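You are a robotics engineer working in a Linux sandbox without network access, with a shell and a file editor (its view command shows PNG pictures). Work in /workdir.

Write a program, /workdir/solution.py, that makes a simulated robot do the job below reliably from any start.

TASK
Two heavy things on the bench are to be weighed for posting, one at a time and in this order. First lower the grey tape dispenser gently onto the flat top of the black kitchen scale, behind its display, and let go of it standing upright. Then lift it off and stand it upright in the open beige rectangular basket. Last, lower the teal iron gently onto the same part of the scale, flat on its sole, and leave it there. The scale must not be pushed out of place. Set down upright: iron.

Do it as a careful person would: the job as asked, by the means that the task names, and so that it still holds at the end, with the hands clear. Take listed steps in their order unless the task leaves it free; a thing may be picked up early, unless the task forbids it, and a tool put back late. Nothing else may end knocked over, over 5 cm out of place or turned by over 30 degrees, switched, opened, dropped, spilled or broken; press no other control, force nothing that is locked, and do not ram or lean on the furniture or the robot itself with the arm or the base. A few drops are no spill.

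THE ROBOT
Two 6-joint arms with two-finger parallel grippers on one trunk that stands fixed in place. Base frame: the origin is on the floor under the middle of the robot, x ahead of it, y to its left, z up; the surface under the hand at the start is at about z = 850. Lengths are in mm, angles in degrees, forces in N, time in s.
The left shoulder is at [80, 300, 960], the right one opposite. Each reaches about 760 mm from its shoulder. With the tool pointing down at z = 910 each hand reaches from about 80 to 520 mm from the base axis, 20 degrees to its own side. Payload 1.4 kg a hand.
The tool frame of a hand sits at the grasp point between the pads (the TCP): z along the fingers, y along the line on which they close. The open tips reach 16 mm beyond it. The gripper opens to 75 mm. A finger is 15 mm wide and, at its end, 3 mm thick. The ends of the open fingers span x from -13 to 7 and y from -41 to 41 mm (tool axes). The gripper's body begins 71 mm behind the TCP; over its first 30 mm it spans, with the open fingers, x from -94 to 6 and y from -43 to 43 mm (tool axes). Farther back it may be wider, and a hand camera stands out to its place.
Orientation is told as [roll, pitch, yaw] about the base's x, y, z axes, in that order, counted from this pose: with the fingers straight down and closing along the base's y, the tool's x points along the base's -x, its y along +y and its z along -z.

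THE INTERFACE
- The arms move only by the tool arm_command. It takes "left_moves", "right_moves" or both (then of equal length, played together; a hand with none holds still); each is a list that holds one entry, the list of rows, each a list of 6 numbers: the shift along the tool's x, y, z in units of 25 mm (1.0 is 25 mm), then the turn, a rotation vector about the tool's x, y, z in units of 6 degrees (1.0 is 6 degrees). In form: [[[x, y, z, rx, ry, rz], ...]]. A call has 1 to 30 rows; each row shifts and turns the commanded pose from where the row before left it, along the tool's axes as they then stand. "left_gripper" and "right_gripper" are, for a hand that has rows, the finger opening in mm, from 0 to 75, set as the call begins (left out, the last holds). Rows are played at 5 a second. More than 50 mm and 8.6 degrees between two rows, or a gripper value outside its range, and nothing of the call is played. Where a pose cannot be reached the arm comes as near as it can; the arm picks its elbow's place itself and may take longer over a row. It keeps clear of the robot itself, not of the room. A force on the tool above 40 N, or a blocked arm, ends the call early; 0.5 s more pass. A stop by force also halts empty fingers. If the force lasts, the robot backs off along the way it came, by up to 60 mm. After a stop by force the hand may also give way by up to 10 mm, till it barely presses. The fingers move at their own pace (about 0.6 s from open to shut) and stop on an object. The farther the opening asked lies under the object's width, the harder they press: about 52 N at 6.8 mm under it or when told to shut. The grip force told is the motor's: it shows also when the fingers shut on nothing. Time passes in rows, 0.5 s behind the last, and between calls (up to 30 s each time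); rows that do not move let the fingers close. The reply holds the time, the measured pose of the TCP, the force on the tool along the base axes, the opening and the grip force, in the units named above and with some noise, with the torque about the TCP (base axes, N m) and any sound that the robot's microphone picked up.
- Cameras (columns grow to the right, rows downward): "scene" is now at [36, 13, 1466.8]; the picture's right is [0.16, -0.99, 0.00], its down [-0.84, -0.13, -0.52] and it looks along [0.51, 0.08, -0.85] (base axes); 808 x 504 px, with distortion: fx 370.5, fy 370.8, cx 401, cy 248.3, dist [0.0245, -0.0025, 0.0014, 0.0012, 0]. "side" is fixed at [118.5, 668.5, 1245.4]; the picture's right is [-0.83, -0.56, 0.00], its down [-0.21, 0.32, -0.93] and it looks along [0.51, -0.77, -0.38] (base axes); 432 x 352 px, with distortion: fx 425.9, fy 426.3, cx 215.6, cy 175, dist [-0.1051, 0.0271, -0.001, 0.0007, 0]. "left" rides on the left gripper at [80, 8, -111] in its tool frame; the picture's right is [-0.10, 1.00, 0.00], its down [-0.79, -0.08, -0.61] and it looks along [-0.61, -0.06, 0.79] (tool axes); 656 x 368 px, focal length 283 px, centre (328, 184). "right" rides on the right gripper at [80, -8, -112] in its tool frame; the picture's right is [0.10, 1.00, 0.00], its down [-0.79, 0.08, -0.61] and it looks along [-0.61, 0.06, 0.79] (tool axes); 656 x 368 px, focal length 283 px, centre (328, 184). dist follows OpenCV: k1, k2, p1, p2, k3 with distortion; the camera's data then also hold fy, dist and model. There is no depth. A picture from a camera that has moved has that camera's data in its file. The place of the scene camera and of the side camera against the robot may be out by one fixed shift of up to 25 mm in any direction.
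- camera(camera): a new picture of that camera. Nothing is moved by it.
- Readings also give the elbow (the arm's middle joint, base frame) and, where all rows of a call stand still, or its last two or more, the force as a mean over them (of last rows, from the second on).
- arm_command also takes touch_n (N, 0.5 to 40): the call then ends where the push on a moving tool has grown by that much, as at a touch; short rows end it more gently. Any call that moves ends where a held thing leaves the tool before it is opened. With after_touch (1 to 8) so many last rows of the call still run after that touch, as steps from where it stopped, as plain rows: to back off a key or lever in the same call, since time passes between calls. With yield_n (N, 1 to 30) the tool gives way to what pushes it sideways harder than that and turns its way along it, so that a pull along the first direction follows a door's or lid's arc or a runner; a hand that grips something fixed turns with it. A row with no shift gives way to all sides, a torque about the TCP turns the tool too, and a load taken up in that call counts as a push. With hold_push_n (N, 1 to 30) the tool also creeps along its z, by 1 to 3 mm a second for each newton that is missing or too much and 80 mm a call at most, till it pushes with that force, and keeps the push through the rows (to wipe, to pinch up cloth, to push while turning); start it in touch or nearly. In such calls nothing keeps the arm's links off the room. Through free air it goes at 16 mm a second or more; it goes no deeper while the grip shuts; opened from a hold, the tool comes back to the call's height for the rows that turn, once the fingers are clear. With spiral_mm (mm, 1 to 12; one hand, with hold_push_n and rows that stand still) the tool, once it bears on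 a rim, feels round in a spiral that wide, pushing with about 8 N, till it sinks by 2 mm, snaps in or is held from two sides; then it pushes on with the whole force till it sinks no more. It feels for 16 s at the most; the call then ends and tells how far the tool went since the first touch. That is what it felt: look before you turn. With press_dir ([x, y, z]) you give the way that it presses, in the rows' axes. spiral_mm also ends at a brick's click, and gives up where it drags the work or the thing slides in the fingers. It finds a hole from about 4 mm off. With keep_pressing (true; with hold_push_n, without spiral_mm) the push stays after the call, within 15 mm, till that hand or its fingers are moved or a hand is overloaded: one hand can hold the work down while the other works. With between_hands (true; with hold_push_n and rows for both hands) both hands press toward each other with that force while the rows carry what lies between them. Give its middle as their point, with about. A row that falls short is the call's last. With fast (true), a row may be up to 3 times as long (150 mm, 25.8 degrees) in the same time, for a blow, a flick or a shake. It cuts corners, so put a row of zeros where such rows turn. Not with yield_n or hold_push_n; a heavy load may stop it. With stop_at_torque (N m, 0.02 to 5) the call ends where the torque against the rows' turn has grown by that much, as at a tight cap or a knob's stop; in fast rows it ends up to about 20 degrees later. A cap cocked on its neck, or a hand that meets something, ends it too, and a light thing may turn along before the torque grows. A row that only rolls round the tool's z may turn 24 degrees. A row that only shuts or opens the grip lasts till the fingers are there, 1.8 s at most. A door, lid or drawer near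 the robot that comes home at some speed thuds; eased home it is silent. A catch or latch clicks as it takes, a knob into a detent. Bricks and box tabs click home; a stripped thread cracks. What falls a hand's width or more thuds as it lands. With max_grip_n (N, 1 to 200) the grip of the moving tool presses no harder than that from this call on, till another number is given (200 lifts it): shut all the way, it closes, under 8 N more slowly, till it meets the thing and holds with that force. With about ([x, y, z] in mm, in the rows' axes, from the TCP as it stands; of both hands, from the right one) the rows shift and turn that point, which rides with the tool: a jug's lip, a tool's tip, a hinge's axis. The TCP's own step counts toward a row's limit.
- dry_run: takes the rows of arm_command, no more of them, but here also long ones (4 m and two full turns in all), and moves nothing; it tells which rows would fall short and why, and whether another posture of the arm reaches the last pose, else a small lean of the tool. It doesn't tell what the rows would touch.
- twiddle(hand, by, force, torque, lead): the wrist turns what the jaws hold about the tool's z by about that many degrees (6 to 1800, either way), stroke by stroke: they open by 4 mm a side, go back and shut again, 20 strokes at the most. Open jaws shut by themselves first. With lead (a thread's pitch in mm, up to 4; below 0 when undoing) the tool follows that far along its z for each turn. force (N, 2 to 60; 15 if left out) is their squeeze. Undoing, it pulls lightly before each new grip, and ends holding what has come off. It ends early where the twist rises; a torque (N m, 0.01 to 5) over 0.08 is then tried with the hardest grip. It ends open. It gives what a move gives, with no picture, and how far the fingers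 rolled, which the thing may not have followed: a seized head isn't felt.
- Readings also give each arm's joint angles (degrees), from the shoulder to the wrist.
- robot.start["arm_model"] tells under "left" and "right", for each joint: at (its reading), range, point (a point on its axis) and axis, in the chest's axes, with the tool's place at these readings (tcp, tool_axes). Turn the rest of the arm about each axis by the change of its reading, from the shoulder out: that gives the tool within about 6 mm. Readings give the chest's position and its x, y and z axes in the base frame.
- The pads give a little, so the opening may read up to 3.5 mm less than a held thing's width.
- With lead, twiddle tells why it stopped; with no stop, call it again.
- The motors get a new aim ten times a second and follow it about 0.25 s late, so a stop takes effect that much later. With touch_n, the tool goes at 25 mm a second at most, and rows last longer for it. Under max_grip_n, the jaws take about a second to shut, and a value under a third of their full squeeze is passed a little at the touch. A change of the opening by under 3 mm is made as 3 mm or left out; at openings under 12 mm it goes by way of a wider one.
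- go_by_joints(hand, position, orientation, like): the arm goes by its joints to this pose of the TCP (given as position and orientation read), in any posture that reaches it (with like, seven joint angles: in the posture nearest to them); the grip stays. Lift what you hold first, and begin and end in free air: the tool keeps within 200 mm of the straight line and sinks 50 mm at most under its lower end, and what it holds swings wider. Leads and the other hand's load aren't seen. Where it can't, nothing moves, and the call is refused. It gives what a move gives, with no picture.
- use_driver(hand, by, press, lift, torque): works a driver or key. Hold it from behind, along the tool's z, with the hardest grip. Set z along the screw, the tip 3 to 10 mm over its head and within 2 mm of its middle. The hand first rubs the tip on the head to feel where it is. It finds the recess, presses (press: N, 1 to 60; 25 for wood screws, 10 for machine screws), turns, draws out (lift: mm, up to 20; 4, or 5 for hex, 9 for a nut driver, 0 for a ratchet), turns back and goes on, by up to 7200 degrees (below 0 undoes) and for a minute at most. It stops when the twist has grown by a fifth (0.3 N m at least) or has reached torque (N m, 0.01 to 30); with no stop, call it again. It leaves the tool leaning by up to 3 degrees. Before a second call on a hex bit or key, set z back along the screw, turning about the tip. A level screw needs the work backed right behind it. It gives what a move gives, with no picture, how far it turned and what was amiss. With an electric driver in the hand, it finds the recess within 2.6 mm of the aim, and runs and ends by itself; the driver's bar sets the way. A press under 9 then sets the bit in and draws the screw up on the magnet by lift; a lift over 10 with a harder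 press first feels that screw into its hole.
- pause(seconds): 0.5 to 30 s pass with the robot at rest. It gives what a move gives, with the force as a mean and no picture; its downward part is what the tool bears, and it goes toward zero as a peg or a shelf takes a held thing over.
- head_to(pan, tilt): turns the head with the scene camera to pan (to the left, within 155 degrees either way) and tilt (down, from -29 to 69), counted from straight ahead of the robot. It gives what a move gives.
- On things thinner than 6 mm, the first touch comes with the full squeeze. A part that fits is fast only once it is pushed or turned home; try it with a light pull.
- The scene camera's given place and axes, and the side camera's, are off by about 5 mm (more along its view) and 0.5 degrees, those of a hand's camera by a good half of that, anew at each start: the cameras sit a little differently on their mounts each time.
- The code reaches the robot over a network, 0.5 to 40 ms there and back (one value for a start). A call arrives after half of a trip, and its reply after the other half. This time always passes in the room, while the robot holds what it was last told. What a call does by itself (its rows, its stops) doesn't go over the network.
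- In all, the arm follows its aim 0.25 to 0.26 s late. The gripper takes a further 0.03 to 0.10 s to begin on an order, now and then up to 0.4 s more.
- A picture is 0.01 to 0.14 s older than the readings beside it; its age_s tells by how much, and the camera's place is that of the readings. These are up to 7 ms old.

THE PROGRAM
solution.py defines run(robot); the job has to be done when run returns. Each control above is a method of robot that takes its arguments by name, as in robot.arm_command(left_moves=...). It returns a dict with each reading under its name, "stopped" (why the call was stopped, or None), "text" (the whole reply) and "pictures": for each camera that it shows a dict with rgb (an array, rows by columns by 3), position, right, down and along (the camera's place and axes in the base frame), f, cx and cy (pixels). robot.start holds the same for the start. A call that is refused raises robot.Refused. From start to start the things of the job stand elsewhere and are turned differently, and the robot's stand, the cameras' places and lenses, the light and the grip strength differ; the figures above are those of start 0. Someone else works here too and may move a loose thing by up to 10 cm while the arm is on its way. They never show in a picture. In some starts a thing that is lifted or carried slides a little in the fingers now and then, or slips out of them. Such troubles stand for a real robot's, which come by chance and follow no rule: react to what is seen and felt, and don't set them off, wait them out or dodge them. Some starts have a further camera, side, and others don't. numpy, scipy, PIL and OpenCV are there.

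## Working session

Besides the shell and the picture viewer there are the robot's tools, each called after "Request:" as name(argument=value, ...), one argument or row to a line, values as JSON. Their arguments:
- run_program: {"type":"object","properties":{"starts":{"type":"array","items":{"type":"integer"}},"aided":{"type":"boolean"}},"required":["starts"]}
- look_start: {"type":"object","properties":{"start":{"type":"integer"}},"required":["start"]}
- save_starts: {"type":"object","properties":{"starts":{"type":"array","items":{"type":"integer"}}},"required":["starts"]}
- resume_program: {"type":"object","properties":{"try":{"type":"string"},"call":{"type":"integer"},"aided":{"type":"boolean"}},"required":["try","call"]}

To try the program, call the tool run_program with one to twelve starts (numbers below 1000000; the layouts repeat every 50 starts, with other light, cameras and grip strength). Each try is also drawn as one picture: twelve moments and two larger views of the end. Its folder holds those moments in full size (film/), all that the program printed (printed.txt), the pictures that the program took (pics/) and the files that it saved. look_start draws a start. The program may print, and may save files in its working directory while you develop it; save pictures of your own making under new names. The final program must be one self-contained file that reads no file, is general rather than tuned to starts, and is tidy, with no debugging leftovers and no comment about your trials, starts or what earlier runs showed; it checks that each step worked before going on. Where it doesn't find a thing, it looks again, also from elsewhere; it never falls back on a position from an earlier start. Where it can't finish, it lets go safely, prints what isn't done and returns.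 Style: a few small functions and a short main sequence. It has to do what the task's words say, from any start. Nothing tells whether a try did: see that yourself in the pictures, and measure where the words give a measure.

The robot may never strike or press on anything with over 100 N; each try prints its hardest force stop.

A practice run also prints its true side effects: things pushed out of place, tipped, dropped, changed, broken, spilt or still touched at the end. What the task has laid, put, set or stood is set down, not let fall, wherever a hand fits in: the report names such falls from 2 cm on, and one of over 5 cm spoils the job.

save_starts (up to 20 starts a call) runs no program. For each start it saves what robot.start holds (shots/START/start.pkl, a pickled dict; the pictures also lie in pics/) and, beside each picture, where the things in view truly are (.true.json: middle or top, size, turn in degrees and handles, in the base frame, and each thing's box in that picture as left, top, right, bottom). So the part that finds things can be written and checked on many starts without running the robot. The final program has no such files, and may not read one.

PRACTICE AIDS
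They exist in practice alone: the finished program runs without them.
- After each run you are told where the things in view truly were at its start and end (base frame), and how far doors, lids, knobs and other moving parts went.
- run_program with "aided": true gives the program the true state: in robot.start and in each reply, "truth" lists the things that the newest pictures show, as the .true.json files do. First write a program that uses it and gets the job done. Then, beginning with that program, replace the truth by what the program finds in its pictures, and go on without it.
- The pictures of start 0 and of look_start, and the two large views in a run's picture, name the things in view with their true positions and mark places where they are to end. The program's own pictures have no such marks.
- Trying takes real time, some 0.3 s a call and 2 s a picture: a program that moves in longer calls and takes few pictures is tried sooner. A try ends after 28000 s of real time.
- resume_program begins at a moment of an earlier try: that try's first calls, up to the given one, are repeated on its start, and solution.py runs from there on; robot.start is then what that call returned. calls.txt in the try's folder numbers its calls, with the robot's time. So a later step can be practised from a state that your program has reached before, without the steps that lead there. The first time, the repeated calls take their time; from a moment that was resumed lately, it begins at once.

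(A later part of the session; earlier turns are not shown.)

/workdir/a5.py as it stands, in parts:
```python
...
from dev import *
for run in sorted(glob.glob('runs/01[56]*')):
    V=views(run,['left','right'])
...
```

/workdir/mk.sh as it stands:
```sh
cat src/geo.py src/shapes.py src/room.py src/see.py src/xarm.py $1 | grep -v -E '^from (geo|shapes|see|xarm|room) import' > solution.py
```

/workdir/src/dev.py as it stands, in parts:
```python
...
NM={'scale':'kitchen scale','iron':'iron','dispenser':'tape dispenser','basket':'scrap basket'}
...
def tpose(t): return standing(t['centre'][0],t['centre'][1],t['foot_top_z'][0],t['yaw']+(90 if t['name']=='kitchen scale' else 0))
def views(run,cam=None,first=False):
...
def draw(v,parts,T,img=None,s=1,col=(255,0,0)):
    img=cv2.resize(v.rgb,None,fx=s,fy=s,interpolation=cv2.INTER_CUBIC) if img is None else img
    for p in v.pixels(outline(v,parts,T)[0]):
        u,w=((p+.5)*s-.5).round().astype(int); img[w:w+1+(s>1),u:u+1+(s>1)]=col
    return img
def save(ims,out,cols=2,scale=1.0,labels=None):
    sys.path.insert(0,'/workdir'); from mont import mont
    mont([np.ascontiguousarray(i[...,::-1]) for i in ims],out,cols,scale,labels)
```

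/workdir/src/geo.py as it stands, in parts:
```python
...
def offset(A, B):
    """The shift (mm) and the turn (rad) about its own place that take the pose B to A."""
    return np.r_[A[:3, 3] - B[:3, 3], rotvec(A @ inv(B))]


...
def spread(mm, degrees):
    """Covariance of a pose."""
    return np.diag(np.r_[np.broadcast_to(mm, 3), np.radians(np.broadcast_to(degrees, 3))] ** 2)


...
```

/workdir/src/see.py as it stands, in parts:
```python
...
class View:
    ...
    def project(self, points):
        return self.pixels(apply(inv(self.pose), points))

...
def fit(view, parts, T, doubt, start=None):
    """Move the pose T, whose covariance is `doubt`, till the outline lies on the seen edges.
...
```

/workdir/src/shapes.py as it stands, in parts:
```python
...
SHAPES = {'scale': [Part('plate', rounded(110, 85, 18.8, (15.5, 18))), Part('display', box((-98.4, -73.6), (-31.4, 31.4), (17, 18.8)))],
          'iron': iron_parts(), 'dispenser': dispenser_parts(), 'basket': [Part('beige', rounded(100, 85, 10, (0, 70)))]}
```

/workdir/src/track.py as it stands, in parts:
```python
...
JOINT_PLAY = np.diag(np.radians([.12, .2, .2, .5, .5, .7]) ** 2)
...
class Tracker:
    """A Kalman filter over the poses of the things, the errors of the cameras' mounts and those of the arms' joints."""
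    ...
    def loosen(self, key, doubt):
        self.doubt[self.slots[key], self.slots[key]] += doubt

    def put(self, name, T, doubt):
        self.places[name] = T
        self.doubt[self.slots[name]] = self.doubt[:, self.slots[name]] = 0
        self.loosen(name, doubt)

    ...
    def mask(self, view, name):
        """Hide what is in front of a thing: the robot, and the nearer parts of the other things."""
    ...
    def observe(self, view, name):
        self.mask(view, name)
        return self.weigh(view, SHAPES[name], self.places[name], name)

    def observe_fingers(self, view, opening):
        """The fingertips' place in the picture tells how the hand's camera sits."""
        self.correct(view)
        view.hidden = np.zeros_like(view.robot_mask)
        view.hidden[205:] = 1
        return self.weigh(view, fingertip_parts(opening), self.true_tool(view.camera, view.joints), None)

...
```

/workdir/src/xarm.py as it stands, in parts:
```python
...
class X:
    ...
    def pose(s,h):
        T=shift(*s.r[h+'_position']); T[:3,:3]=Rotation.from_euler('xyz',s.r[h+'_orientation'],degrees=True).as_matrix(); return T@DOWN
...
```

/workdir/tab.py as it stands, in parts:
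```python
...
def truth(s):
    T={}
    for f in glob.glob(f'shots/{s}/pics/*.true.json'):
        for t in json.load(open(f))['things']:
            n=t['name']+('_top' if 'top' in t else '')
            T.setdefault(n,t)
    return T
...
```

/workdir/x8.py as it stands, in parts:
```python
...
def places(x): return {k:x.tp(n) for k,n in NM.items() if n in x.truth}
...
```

View /workdir/tmp/f.png

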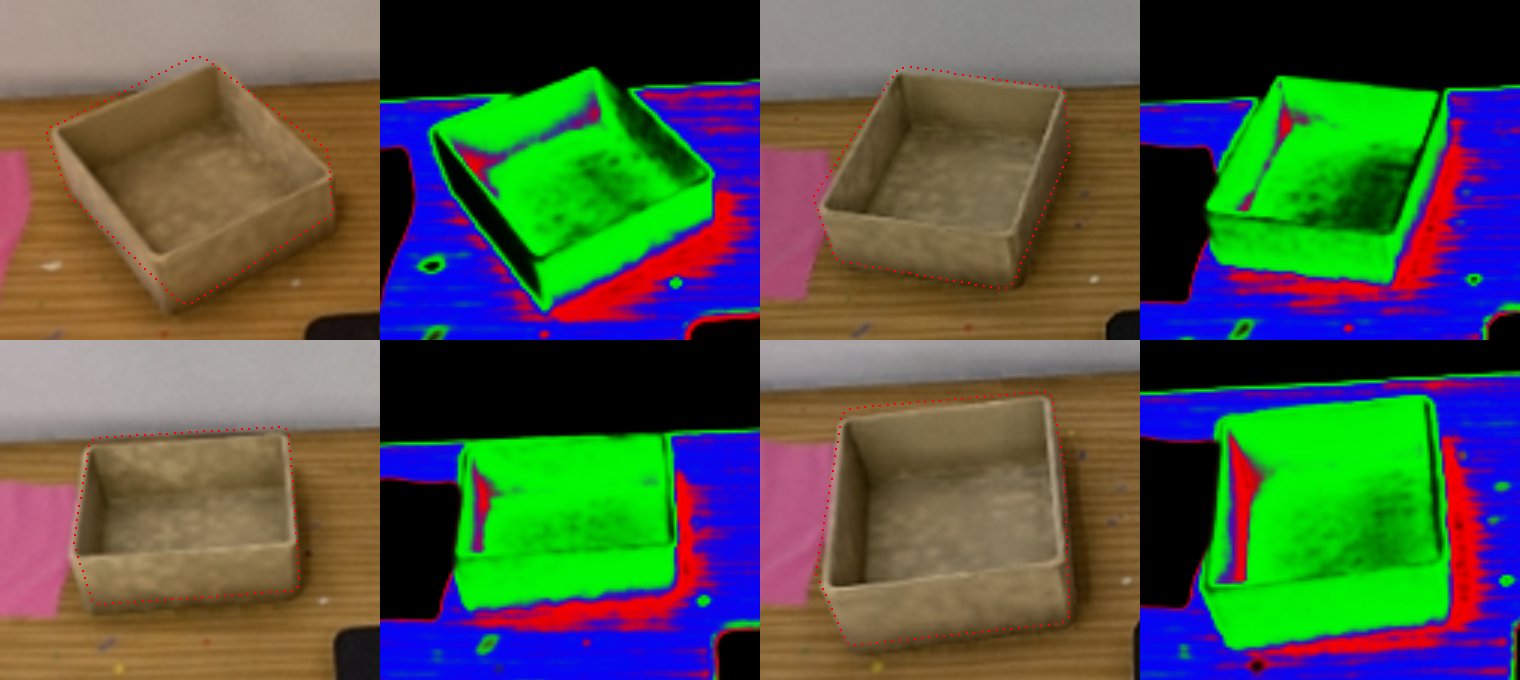

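```bash
cd /workdir; cat > a9.py <<'E'
import sys,time,copy; sys.path.insert(0,'src')
from dev import *
tgt=sys.argv[1]; ims=[]
for run in sorted(glob.glob('runs/01[56]*')):
    V=[v for v in views(run,['left','right']) if v.k>9]; t=Tracker(); R=[]
    for n in SHAPES: t.put(n,tpose(V[0].truth[NM[n]]),spread((.5,.5,.1),(.05,.05,.3)))
    for v in V:
        t.loosen(v.camera,JOINT_PLAY); t.observe_fingers(v,75)
        good=sum(t.observe(v,n)>.3 for n in SHAPES if n!=tgt)
        if good<2: continue
        t.mask(v,tgt); T=t.places[tgt]; F,C,m,n=fit(v,SHAPES[tgt],T,spread((6,6,.3),(.2,.2,3)))
        d=T[:3,3]-v.pose[:3,3]; D=np.linalg.norm(d); d[2]=0; d/=np.linalg.norm(d); e=offset(F,T)
        if m>.25 and n>120 and D<450:
            R.append((e[:3]@d,np.cross(d,e[:3])[2],np.degrees(e[5]),D,m))
            if len(R)==2: c=v.project([T[:3,3]])[0]; x0=int(np.clip(c[0]-160,0,336))*2; ims.append(draw(v,SHAPES[tgt],T,None,2)[:340,x0:x0+640])
    R=np.array(R)
    if len(R): print(run[5:],len(R),'away/lateral/yaw mean',R[:,:3].mean(0),'sd',R[:,:3].std(0),'D',R[:,3].mean().round(),'m',R[:,4].mean().round(2))
save(ims,'tmp/f.png',2)
E
for n in scale dispenser iron basket; do echo $n; python3 a9.py $n; done
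```

```text
scale
015_start3 9 away/lateral/yaw mean [1.7 0.6 0.1] sd [1.9 1.6 0.4] D 339.0 m 0.62
016_start16 4 away/lateral/yaw mean [ 3.1 -0.1  0.3] sd [1.3 2.3 0.2] D 337.0 m 0.6
016_start55 5 away/lateral/yaw mean [ 3.2 -0.8 -0.3] sd [2.6 0.3 0.3] D 406.0 m 0.58
016_start62 5 away/lateral/yaw mean [-1.4  0.2  0. ] sd [2.9 1.4 0.4] D 335.0 m 0.61
016_start68 7 away/lateral/yaw mean [ 1.2 -2.1  0.3] sd [1.5 1.2 0.4] D 363.0 m 0.64
dispenser
015_start3 10 away/lateral/yaw mean [2.5 0.  0.9] sd [2.4 0.9 0.5] D 316.0 m 0.43
016_start16 7 away/lateral/yaw mean [ 5.7  2.7 -0.3] sd [3.9 2.3 0.2] D 300.0 m 0.5
016_start55 7 away/lateral/yaw mean [ 3.6  1.4 -0.4] sd [3.3 0.6 0.3] D 295.0 m 0.54
016_start62 5 away/lateral/yaw mean [ 3.1  2.1 -0.6] sd [2.4 0.6 0.5] D 320.0 m 0.34
016_start68 12 away/lateral/yaw mean [ 5.   2.2 -0.3] sd [2.4 2.3 0.4] D 314.0 m 0.48
iron
015_start3 4 away/lateral/yaw mean [-1.2 -2.4 -0.4] sd [2.2 1.1 0.3] D 417.0 m 0.41
016_start68 5 away/lateral/yaw mean [ 2.5 -0.5  0.6] sd [2.9 0.4 1.1] D 407.0 m 0.39
basket
015_start3 3 away/lateral/yaw mean [-5.   2.3  0.1] sd [0.4 0.3 0.4] D 308.0 m 0.6
016_start55 1 away/lateral/yaw mean [-4.4 -0.9  2.5] sd [0. 0. 0.] D 289.0 m 0.58
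016_start62 3 away/lateral/yaw mean [2.1 1.1 0.1] sd [1.6 0.5 0.3] D 339.0 m 0.41
```

View /workdir/tmp/f.png

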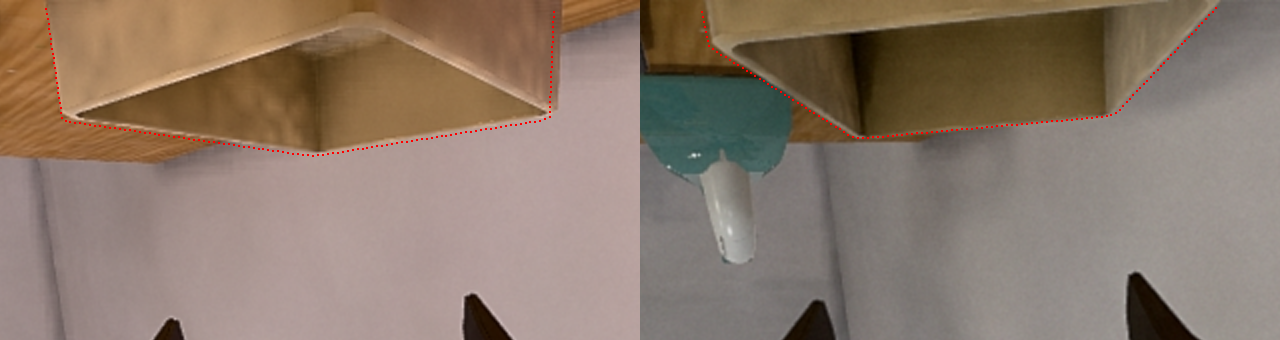

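```bash
cd /workdir/src; ls -la; cat mk.sh; cat geo.py
```

```text
total 72
drwxr-xr-x 2 agent agent  4096 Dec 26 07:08 .
drwxr-xr-x 9 agent agent  4096 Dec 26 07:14 ..
-rw-r--r-- 1 agent agent  2214 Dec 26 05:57 cal.py
-rw-r--r-- 1 agent agent  1841 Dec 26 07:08 dev.py
-rw-r--r-- 1 agent agent  5282 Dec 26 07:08 geo.py
-rw-r--r-- 1 agent agent  4413 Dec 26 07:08 plan.py
-rw-r--r-- 1 agent agent  3313 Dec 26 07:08 room.py
-rw-r--r-- 1 agent agent 12461 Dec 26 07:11 see.py
-rw-r--r-- 1 agent agent  3676 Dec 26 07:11 shapes.py
-rw-r--r-- 1 agent agent  5158 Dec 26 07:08 track.py
-rw-r--r-- 1 agent agent  4211 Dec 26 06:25 xarm.py
import cv2
import numpy as np
from scipy import ndimage
from scipy.linalg import block_diag
from scipy.spatial import ConvexHull
from scipy.spatial.transform import Rotation

inv = np.linalg.inv
DOWN = np.diag([-1.0, 1.0, -1.0, 1.0])


def shift(x=0.0, y=0.0, z=0.0):
    """Translation as a 4x4 pose; arrays give a stack of poses."""
    xyz = np.stack(np.broadcast_arrays(x, y, z), -1)
    T = np.tile(np.eye(4), xyz.shape[:-1] + (1, 1))
    T[..., :3, 3] = xyz
    return T


def turn(axis, degrees):
    """Rotation about 'x', 'y' or 'z' as a 4x4 pose; an array gives a stack of poses."""
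    a = np.radians(degrees)
    i, j = {'x': (1, 2), 'y': (2, 0), 'z': (0, 1)}[axis]
    T = np.tile(np.eye(4), np.shape(a) + (1, 1))
    T[..., i, i] = T[..., j, j] = np.cos(a)
    T[..., j, i], T[..., i, j] = np.sin(a), -np.sin(a)
    return T


def frame(position, rotvec):
    T = shift(*position)
    T[:3, :3] = Rotation.from_rotvec(rotvec).as_matrix()
    return T


def rotvec(T):
    return Rotation.from_matrix(T[:3, :3]).as_rotvec()


def standing(x, y, z, yaw):
    return shift(x, y, z) @ turn('z', yaw)


def yaw_of(T):
    return np.degrees(np.arctan2(T[..., 1, 0], T[..., 0, 0]))


def lean_of(T):
    return np.degrees(np.arccos(np.clip(T[..., 2, 2], -1, 1)))


def wrap(degrees, period=360):
    return (degrees + period / 2) % period - period / 2


def apply(T, points):
    return np.asarray(points, float) @ np.swapaxes(T[..., :3, :3], -1, -2) + T[..., None, :3, 3]


def gap(A, B):
    """Distance (mm) and angle (degrees) between two poses."""
    return np.linalg.norm(A[:3, 3] - B[:3, 3]), np.degrees(np.linalg.norm(rotvec(inv(A) @ B)))


def blend(A, B, share):
    T = A @ frame((0, 0, 0), share * rotvec(inv(A) @ B))
    T[:3, 3] = A[:3, 3] + share * (B[:3, 3] - A[:3, 3])
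    return T


def offset(A, B):
    """The shift (mm) and the turn (rad) about its own place that take the pose B to A."""
    return np.r_[A[:3, 3] - B[:3, 3], rotvec(A @ inv(B))]


def displaced(T, change):
    return frame(T[:3, 3] + change[:3], change[3:]) @ shift(*-T[:3, 3]) @ T


def lever(A, B):
    """Turns a small shift and turn at the pose A into those at the pose B that rides with it."""
    matrix = np.eye(6)
    matrix[:3, 3:] = np.cross(np.eye(3), B[:3, 3] - A[:3, 3]).T
    return matrix


def spread(mm, degrees):
    """Covariance of a pose."""
    return np.diag(np.r_[np.broadcast_to(mm, 3), np.radians(np.broadcast_to(degrees, 3))] ** 2)


def grid(*axes):
    return [a.ravel() for a in np.meshgrid(*axes, indexing='ij')]


# ---------------------------------------------------------------- arm geometry

BASES = {'left': np.array([60.0, 300.0, 960.0]), 'right': np.array([60.0, -300.0, 960.0])}
SHOULDER, UPPER_ARM, FOREARM, WRIST, HAND, HAND_OFFSET, ELBOW_BEND = 20.0, 264.0, 252.2, 74.0, 166.3, 44.0, 13.76
JOINT_LOW = np.array([-120, -88, 0, -88, -88, -118])
JOINT_HIGH = np.array([120, 118, 175, 88, 88, 118])


def link_frames(side, q):
    """Frames at the six joints and at the TCP."""
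    steps = [shift(*BASES[side]) @ turn('z', q[0]), shift(SHOULDER) @ turn('y', q[1]),
             shift(z=UPPER_ARM) @ turn('y', q[2] - ELBOW_BEND), shift(z=FOREARM) @ turn('y', q[3] + ELBOW_BEND),
             shift(z=WRIST) @ turn('x', -q[4]), turn('z', q[5]), shift(HAND_OFFSET, 0, HAND)]
    frames = [steps[0]]
    for step in steps[1:]:
        frames.append(frames[-1] @ step)
    return frames


def jacobian(side, q):
    """TCP motion (mm, rad) per radian of each joint."""
    frames = link_frames(side, q)
    axes = np.array([F[:3, i] for F, i in zip(frames, (2, 1, 1, 1, 0, 2))]) * [[1], [1], [1], [1], [-1], [1]]
    levers = frames[-1][:3, 3] - np.array([F[:3, 3] for F in frames[:6]])
    return np.hstack([np.cross(axes, levers), axes]).T


def tool_at(side, q):
    return link_frames(side, q)[-1]


def joints_for(side, T):
    """Joint angles for a TCP pose (or a stack of them), and the mm of stretch that the arm has left."""
    x, y, z = (T[..., :3, i] for i in range(3))
    w = T[..., :3, 3] - HAND * z - HAND_OFFSET * x - BASES[side]
    azimuth = np.arctan2(w[..., 1], w[..., 0])
    c, s = np.cos(azimuth), np.sin(azimuth)
    pitch = np.arctan2(z[..., 0] * c + z[..., 1] * s, z[..., 2]) % (2 * np.pi)
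    out = np.hypot(w[..., 0], w[..., 1]) - SHOULDER - WRIST * np.sin(pitch)
    up = w[..., 2] - WRIST * np.cos(pitch)
    span = np.hypot(out, up)
    elbow = np.arccos(np.clip((span ** 2 - UPPER_ARM ** 2 - FOREARM ** 2) / (2 * UPPER_ARM * FOREARM), -1, 1))
    shoulder = np.arctan2(out, up) - np.arctan2(FOREARM * np.sin(elbow), UPPER_ARM + FOREARM * np.cos(elbow))
    elbow = elbow + np.radians(ELBOW_BEND)
    swing = np.arcsin(np.clip(z[..., 1] * c - z[..., 0] * s, -1, 1))
    across = np.stack([-np.cos(pitch) * c, -np.cos(pitch) * s, np.sin(pitch)], -1)
    roll = np.arctan2((y * across).sum(-1), -(x * across).sum(-1))
    q = np.stack([azimuth, shoulder, elbow, pitch - shoulder - elbow, swing, roll], -1)
    return np.degrees(q), UPPER_ARM + FOREARM - span


def ease(side, T):
    """How far a TCP pose is inside the arm's reach: the least of spare stretch (mm) and spare joint travel (degrees)."""
    q, stretch = joints_for(side, T)
    return np.minimum(stretch, np.minimum(q - JOINT_LOW, JOINT_HIGH - q).min(-1))cat: mk.sh: No such file or directory
```

```bash
cd /workdir/src; cat shapes.py room.py plan.py
```

```text
from geo import *
# ---------------------------------------------------------------- shapes of the things


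class Part:
    """A convex piece of one colour."""

    def __init__(self, colour, points):
        points = np.array(points, float)
        hull = ConvexHull(points)
        self.colour = colour
        self.points = points[hull.vertices]
        self.planes = np.unique(hull.equations.round(5), axis=0)


def box(xs, ys, zs):
    return [(x, y, z) for x in xs for y in ys for z in zs]


def slab(profile, ys):
    return [(x, y, z) for x, z in profile for y in ys]


def disc(x, z, radius, corners):
    a = np.arange(corners) * 2 * np.pi / corners
    return list(zip(x + radius * np.cos(a), z + radius * np.sin(a)))


def rounded(half_x, half_y, radius, zs):
    return [(sx * (half_x - radius + radius * np.cos(a)), sy * (half_y - radius + radius * np.sin(a)), z)
            for sx in (1, -1) for sy in (1, -1) for a in np.linspace(0, np.pi / 2, 5) for z in zs]


def ball(centre, radius):
    k = np.arange(60) + 0.5
    z = 1 - k / 30
    ring = np.sqrt(1 - z * z)
    return list(np.array(centre) + radius * np.c_[ring * np.cos(k * 2.4), ring * np.sin(k * 2.4), z])


def dispenser_parts():
    """Origin under its middle, x toward the end with the roll."""
    cheek = ([(-74, 1), (-74, 52), (-63, 52), (-49, 33), (-49, 1)], [(-74, 1), (-74, 31), (28, 31), (28, 1)],
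             [(-14, 1), (-14, 31), (28, 47), (44, 47), (74, 25), (74, 1)])
    grey = [slab(piece, ys) for piece in cheek for ys in ((20, 28.4), (-28.4, -20))]
    grey += [box((-74, 74), (-28, 28), (1, 14)), box((-74, -58), (-20, 20), (1, 55)), box((66, 74), (-28, 28), (1, 20))]
    tape = [slab(disc(28, 38, 34, 20), (-9.8, 9.8)), slab([(-68, 56), (-68, 55.5), (23, 71.5), (23, 71)], (-9.8, 9.8))]
    return ([Part('grey', p) for p in grey] + [Part('tape', p) for p in tape]
            + [Part('black', slab(disc(28, 38, 16.3, 12), (-23.3, 23.3)))])


def iron_parts():
    """Origin under its middle, x toward the heel."""
    skirt = [(-143, 1, 11), (-110, 16, 11), (-70, 30, 11), (-20, 42, 11), (40, 52, 11), (90, 57, 11), (139, 58, 11)]
    back = [(-125, 2, 46), (-105, 5, 60), (-67, 9, 74), (-20, 17, 76), (40, 33, 70), (90, 36, 69), (139, 45, 62)]
    handle = [(-80, 0, 50), (-59, 0, 116), (-40, 0, 129), (87, 0, 129), (120, 0, 108), (127, 0, 50)]
    knobs = [(15, 0, 20, (74, 82)), (-39, 8, 5.5, (138, 148.5)), (-39, -8, 5.5, (138, 148.5))]
    return ([Part('teal', [(x, s * y, z) for x, y, z in skirt + back for s in (1, -1)])]
            + [Part('handle', ball(a, 16) + ball(b, 16)) for a, b in zip(handle, handle[1:])]
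            + [Part('deep', [(*p, z) for p in disc(x, y, r, 14) for z in zs]) for x, y, r, zs in knobs])


def finger_parts(opening):
    """Both fingers and the rail that they run on, in tool axes."""
    h = opening / 2
    finger = [(7, h, 16), (-11, h, 12), (7, h + 3, 16), (-11, h + 3, 12), (7, h, -71), (-50, h, -71), (-50, h + 23, -71),
              (7, h + 23, -71), (7, h + 23, -60)]
    return [Part('finger', np.array(finger) * [1, s, 1]) for s in (1, -1)] + [Part('finger', box((-94, 8), (-45, 45), (-101, -69)))]


def fingertip_parts(opening):
    h = opening / 2
    tip = [(4.9, h, 16), (4.9, h + 2.7, 16), (-6.6, h, 15), (7, h + 6.6, -14), (-30.8, h, -14), (7, h, -14), (-42.8, h, -44), (7, h, -44)]
    return [Part('finger', np.array(tip) * [1, s, 1]) for s in (1, -1)]


SHAPES = {'scale': [Part('plate', rounded(110, 85, 18.8, (15.5, 18))), Part('display', box((-98.4, -73.6), (-31.4, 31.4), (17, 18.8)))],
          'iron': iron_parts(), 'dispenser': dispenser_parts(), 'basket': [Part('beige', rounded(100, 85, 10, (0, 70)))]}
from shapes import *
# ---------------------------------------------------------------- clearances

BENCH, PAN, PAN_MIDDLE, FLOOR, RIM = 850.0, 18.0, 18.0, 6.0, 70.0
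BASKET_INSIDE = np.array([94.0, 79.0])


def along_lines(lines, spacing):
    """Points along polylines and along their mirror images in y."""
    points = np.concatenate([np.linspace(a, b, int(np.linalg.norm(np.subtract(a, b)) / spacing) + 2)
                             for line in lines for a, b in zip(line, line[1:])])
    return np.vstack([points, points * [1, -1, 1]])


OPEN_FINGERS = along_lines([[(7, 37, -71), (7, 37, 16), (7, 41, 16), (7, 60, -60)], [(-11, 39, 12), (-50, 60, -71)]], 7)
GRIPPER_BODY = along_lines([[(7, 0, -71), (7, 45, -71), (-94, 45, -71), (-94, 0, -71)], [(-94, 45, -71), (-80, 45, -170), (7, 45, -140)],
                            [(7, 25, -100), (97, 29, -98), (111, 29, -116), (78, 29, -142)], [(97, 0, -98), (111, 0, -116)]], 22)
FOOTPRINTS = {'dispenser': along_lines([[(-75, 0, 0), (-75, 29, 0), (75, 29, 0), (75, 0, 0)]], 7),
              'iron': along_lines([[(-143, 0, 0), (-70, 30, 0), (40, 52, 0), (142, 58, 0), (142, 0, 0)]], 7)}
SOLIDS = {'dispenser': [Part('', box((-75, 75), (-29, 29), (0, 72)))],
          'scale': [Part('', box((-110, 110), (-85, 85), (-20, PAN)))],
          'display': [Part('', box((-110, -73), (-66, 33), (0, 40)))],
          'basket': [Part('', box((s * 94, s * 100), (-85, 85), (-20, RIM))) for s in (1, -1)]
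          + [Part('', box((-100, 100), (s * 79, s * 85), (-20, RIM))) for s in (1, -1)],
          'iron': [SHAPES['iron'][0], Part('', box((-5, 35), (-20, 20), (74, 82))), Part('', box((-46, -33), (-14, 14), (138, 149))),
                   Part('', box((-55, 103), (-16, 16), (113, 145))),
                   Part('', slab([(-96, 50), (-64, 50), (-40, 113), (-40, 145), (-72, 126)], (-16, 16))),
                   Part('', slab([(111, 50), (143, 50), (136, 116), (95, 145), (87, 113)], (-16, 16)))]}


def clearance(points, places):
    """The least distance (mm) of each set of points from the things at `places`."""
    least = np.full(points.shape[:-2], 100.0)
    for name, T in places.items():
        local = apply(inv(T), points)
        for part in SOLIDS[name]:
            near = ((local > part.points.min(0) - 50) & (local < part.points.max(0) + 50)).all(-1)
            distance = np.full(near.shape, 100.0)
            distance[near] = (local[near] @ part.planes[:, :3].T + part.planes[:, 3]).max(1)
            least = np.minimum(least, distance.min(-1))
    return least


def without(places, *names):
    return {name: T for name, T in places.items() if name not in names}


def peril(spare, scale):
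    """About 1 at a limit, falling toward 0 with room to spare."""
    return np.exp(np.minimum(-spare / scale, 5))


def hand_risk(side, T, places, on_scale=False):
    """Risk of an open hand at each of the poses T, from the end of the arm's reach and from things near it."""
    risk = np.array(peril(ease(side, T) + 2, 3))
    near = risk < 3
    body, fingers = apply(T[near], GRIPPER_BODY), apply(T[near], OPEN_FINGERS)
    risk[near] += (peril(np.minimum(clearance(body, places), body[..., 2].min(-1) - BENCH), 4)
                   + peril(clearance(fingers, without(places, 'scale') if on_scale else places) + 2, 4))
    return risk
from room import *
# ---------------------------------------------------------------- planning


def dispenser_grips():
    """Tool poses in the dispenser's frame, and their risks: the shallower a grip, the less it forgives a slide."""
    cutter_side = [(2, 22, tilt, .02) for tilt in range(-30, 41, 10)] + [(8, 25, 47, .03), (16, 31, 53, .07), (26, 38, 58, .16)]
    roll_side = ([(10, 23, tilt, .02) for tilt in range(-30, 41, 10)]
                 + [(16, 27, 47, .03), (22, 32, 53, .07), (30, 38, 57, .14), (34, 43, 60, .26), (36, 63, 66, .5)])
    x, z, tilt, risk, flip = np.array([(*g, 0) for g in cutter_side] + [(*g, 180) for g in roll_side]).T
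    return shift(x, 0, z) @ turn('z', flip) @ turn('y', -tilt) @ DOWN, risk


def iron_grips():
    """Tool poses round the handle, right over the iron's weight and a little past the handle's axis."""
    roll, pitch, flip = grid(np.arange(-49, 50, 7), np.arange(-48, 49, 8), [0, 180])
    G = shift(13, 0, 129) @ turn('x', roll) @ turn('y', pitch) @ turn('z', flip) @ DOWN @ shift(z=6)
    own = np.minimum(clearance(apply(G, GRIPPER_BODY), {'iron': np.eye(4)}), clearance(apply(G, OPEN_FINGERS), {'iron': np.eye(4)}))
    return G, peril(own, 4) + .1 * (roll / 45) ** 2 + .05 * (pitch / 45) ** 2


GRIPS = {'dispenser': dispenser_grips(), 'iron': iron_grips()}


def scale_spots(name, places):
    """Poses on the middle of the pan, clear of the display and of the other things."""
    spots = places['scale'] @ standing(PAN_MIDDLE, 0, PAN, np.arange(0, 360, 5))
    others = dict(without(places, name, 'scale'), display=places['scale'])
    return spots, peril(clearance(apply(spots @ shift(z=12), FOOTPRINTS[name]), others), 4)


def basket_spots(name, places):
    """Poses on the basket's floor, clear of its walls."""
    x, y, yaw = grid(np.arange(-16, 17, 4), np.arange(-42, 43, 6), np.arange(0, 360, 6))
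    spots = standing(x, y, FLOOR, yaw)
    spare = (BASKET_INSIDE - np.abs(apply(spots, FOOTPRINTS[name])[..., :2])).min((1, 2))
    return places['basket'] @ spots[spare > 2], peril(spare[spare > 2] + 1, 4)


def bench_spots(name, places):
    """Poses near the present one, turned any way, no nearer to the bench's edge than it or the scale."""
    T = places[name]
    x, y, yaw = grid([0, 35, 70], [-30, 0, 30], np.arange(0, 360, 10))
    spots = standing(T[0, 3] + x, T[1, 3] + y, BENCH, yaw)
    feet = apply(spots @ shift(z=9), FOOTPRINTS[name])
    edge = min(apply(T, FOOTPRINTS[name])[:, 0].min(), places['scale'][0, 3] - 150)
    return spots, peril(clearance(feet, without(places, name)), 8) + peril(feet[..., 0].min(1) - edge + 12, 4) + np.hypot(x, y) / 5000


def lifted(side, T, height, leans=(0,)):
    """The tool poses T raised by `height`, with the fingers lifted by the first of `leans` that the arm can reach."""
    best = shift(z=height) @ T
    for lean in leans[1:]:
        short = ease(side, best) < 5
        best = np.where(short[..., None, None], shift(z=height + .7 * lean) @ T @ turn('y', -lean), best)
    return best


def spot_risks(side, name, grips, spots, places, support):
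    """Risk of each grip (rows) at each spot (columns), also just above it."""
    T = spots @ grips[:, None]
    above = lifted(side, T, RIM - FLOOR + 14, (0, 4, 8)) if support == 'basket' else lifted(side, T, 15 if support else 33)
    return hand_risk(side, T, without(places, name), support == 'scale') + peril(ease(side, above) + 2, 3)


def best_route(side, name, places, stops):
    """Total risk, and the grip and the spot for the first leg, of the safest way through `stops` with a new grip at each."""
    grips, grip_risk = GRIPS[name]
    arrive = None
    for support, spots, spot_risk in reversed(stops):
        risks = spot_risks(side, name, grips, spots, places, support)
        onward = 0 if arrive is None else (risks + arrive.min(1, keepdims=True)).min(0)
        arrive = risks + spot_risk + onward + grip_risk[:, None]
    total = arrive + spot_risks(side, name, grips, places[name][None], places, support_at(places[name], places))
    g, s = np.unravel_index(total.argmin(), total.shape)
    return total[g, s], grips[g], spots[s]


def support_at(T, places):
    """'scale' or 'basket' if the place of T is over one of them, else None."""
    over = [name for name in ('scale', 'basket') if name in places and (np.abs((inv(places[name]) @ T)[:2, 3]) < (100, 85)).all()]
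    return over[0] if over else None
```

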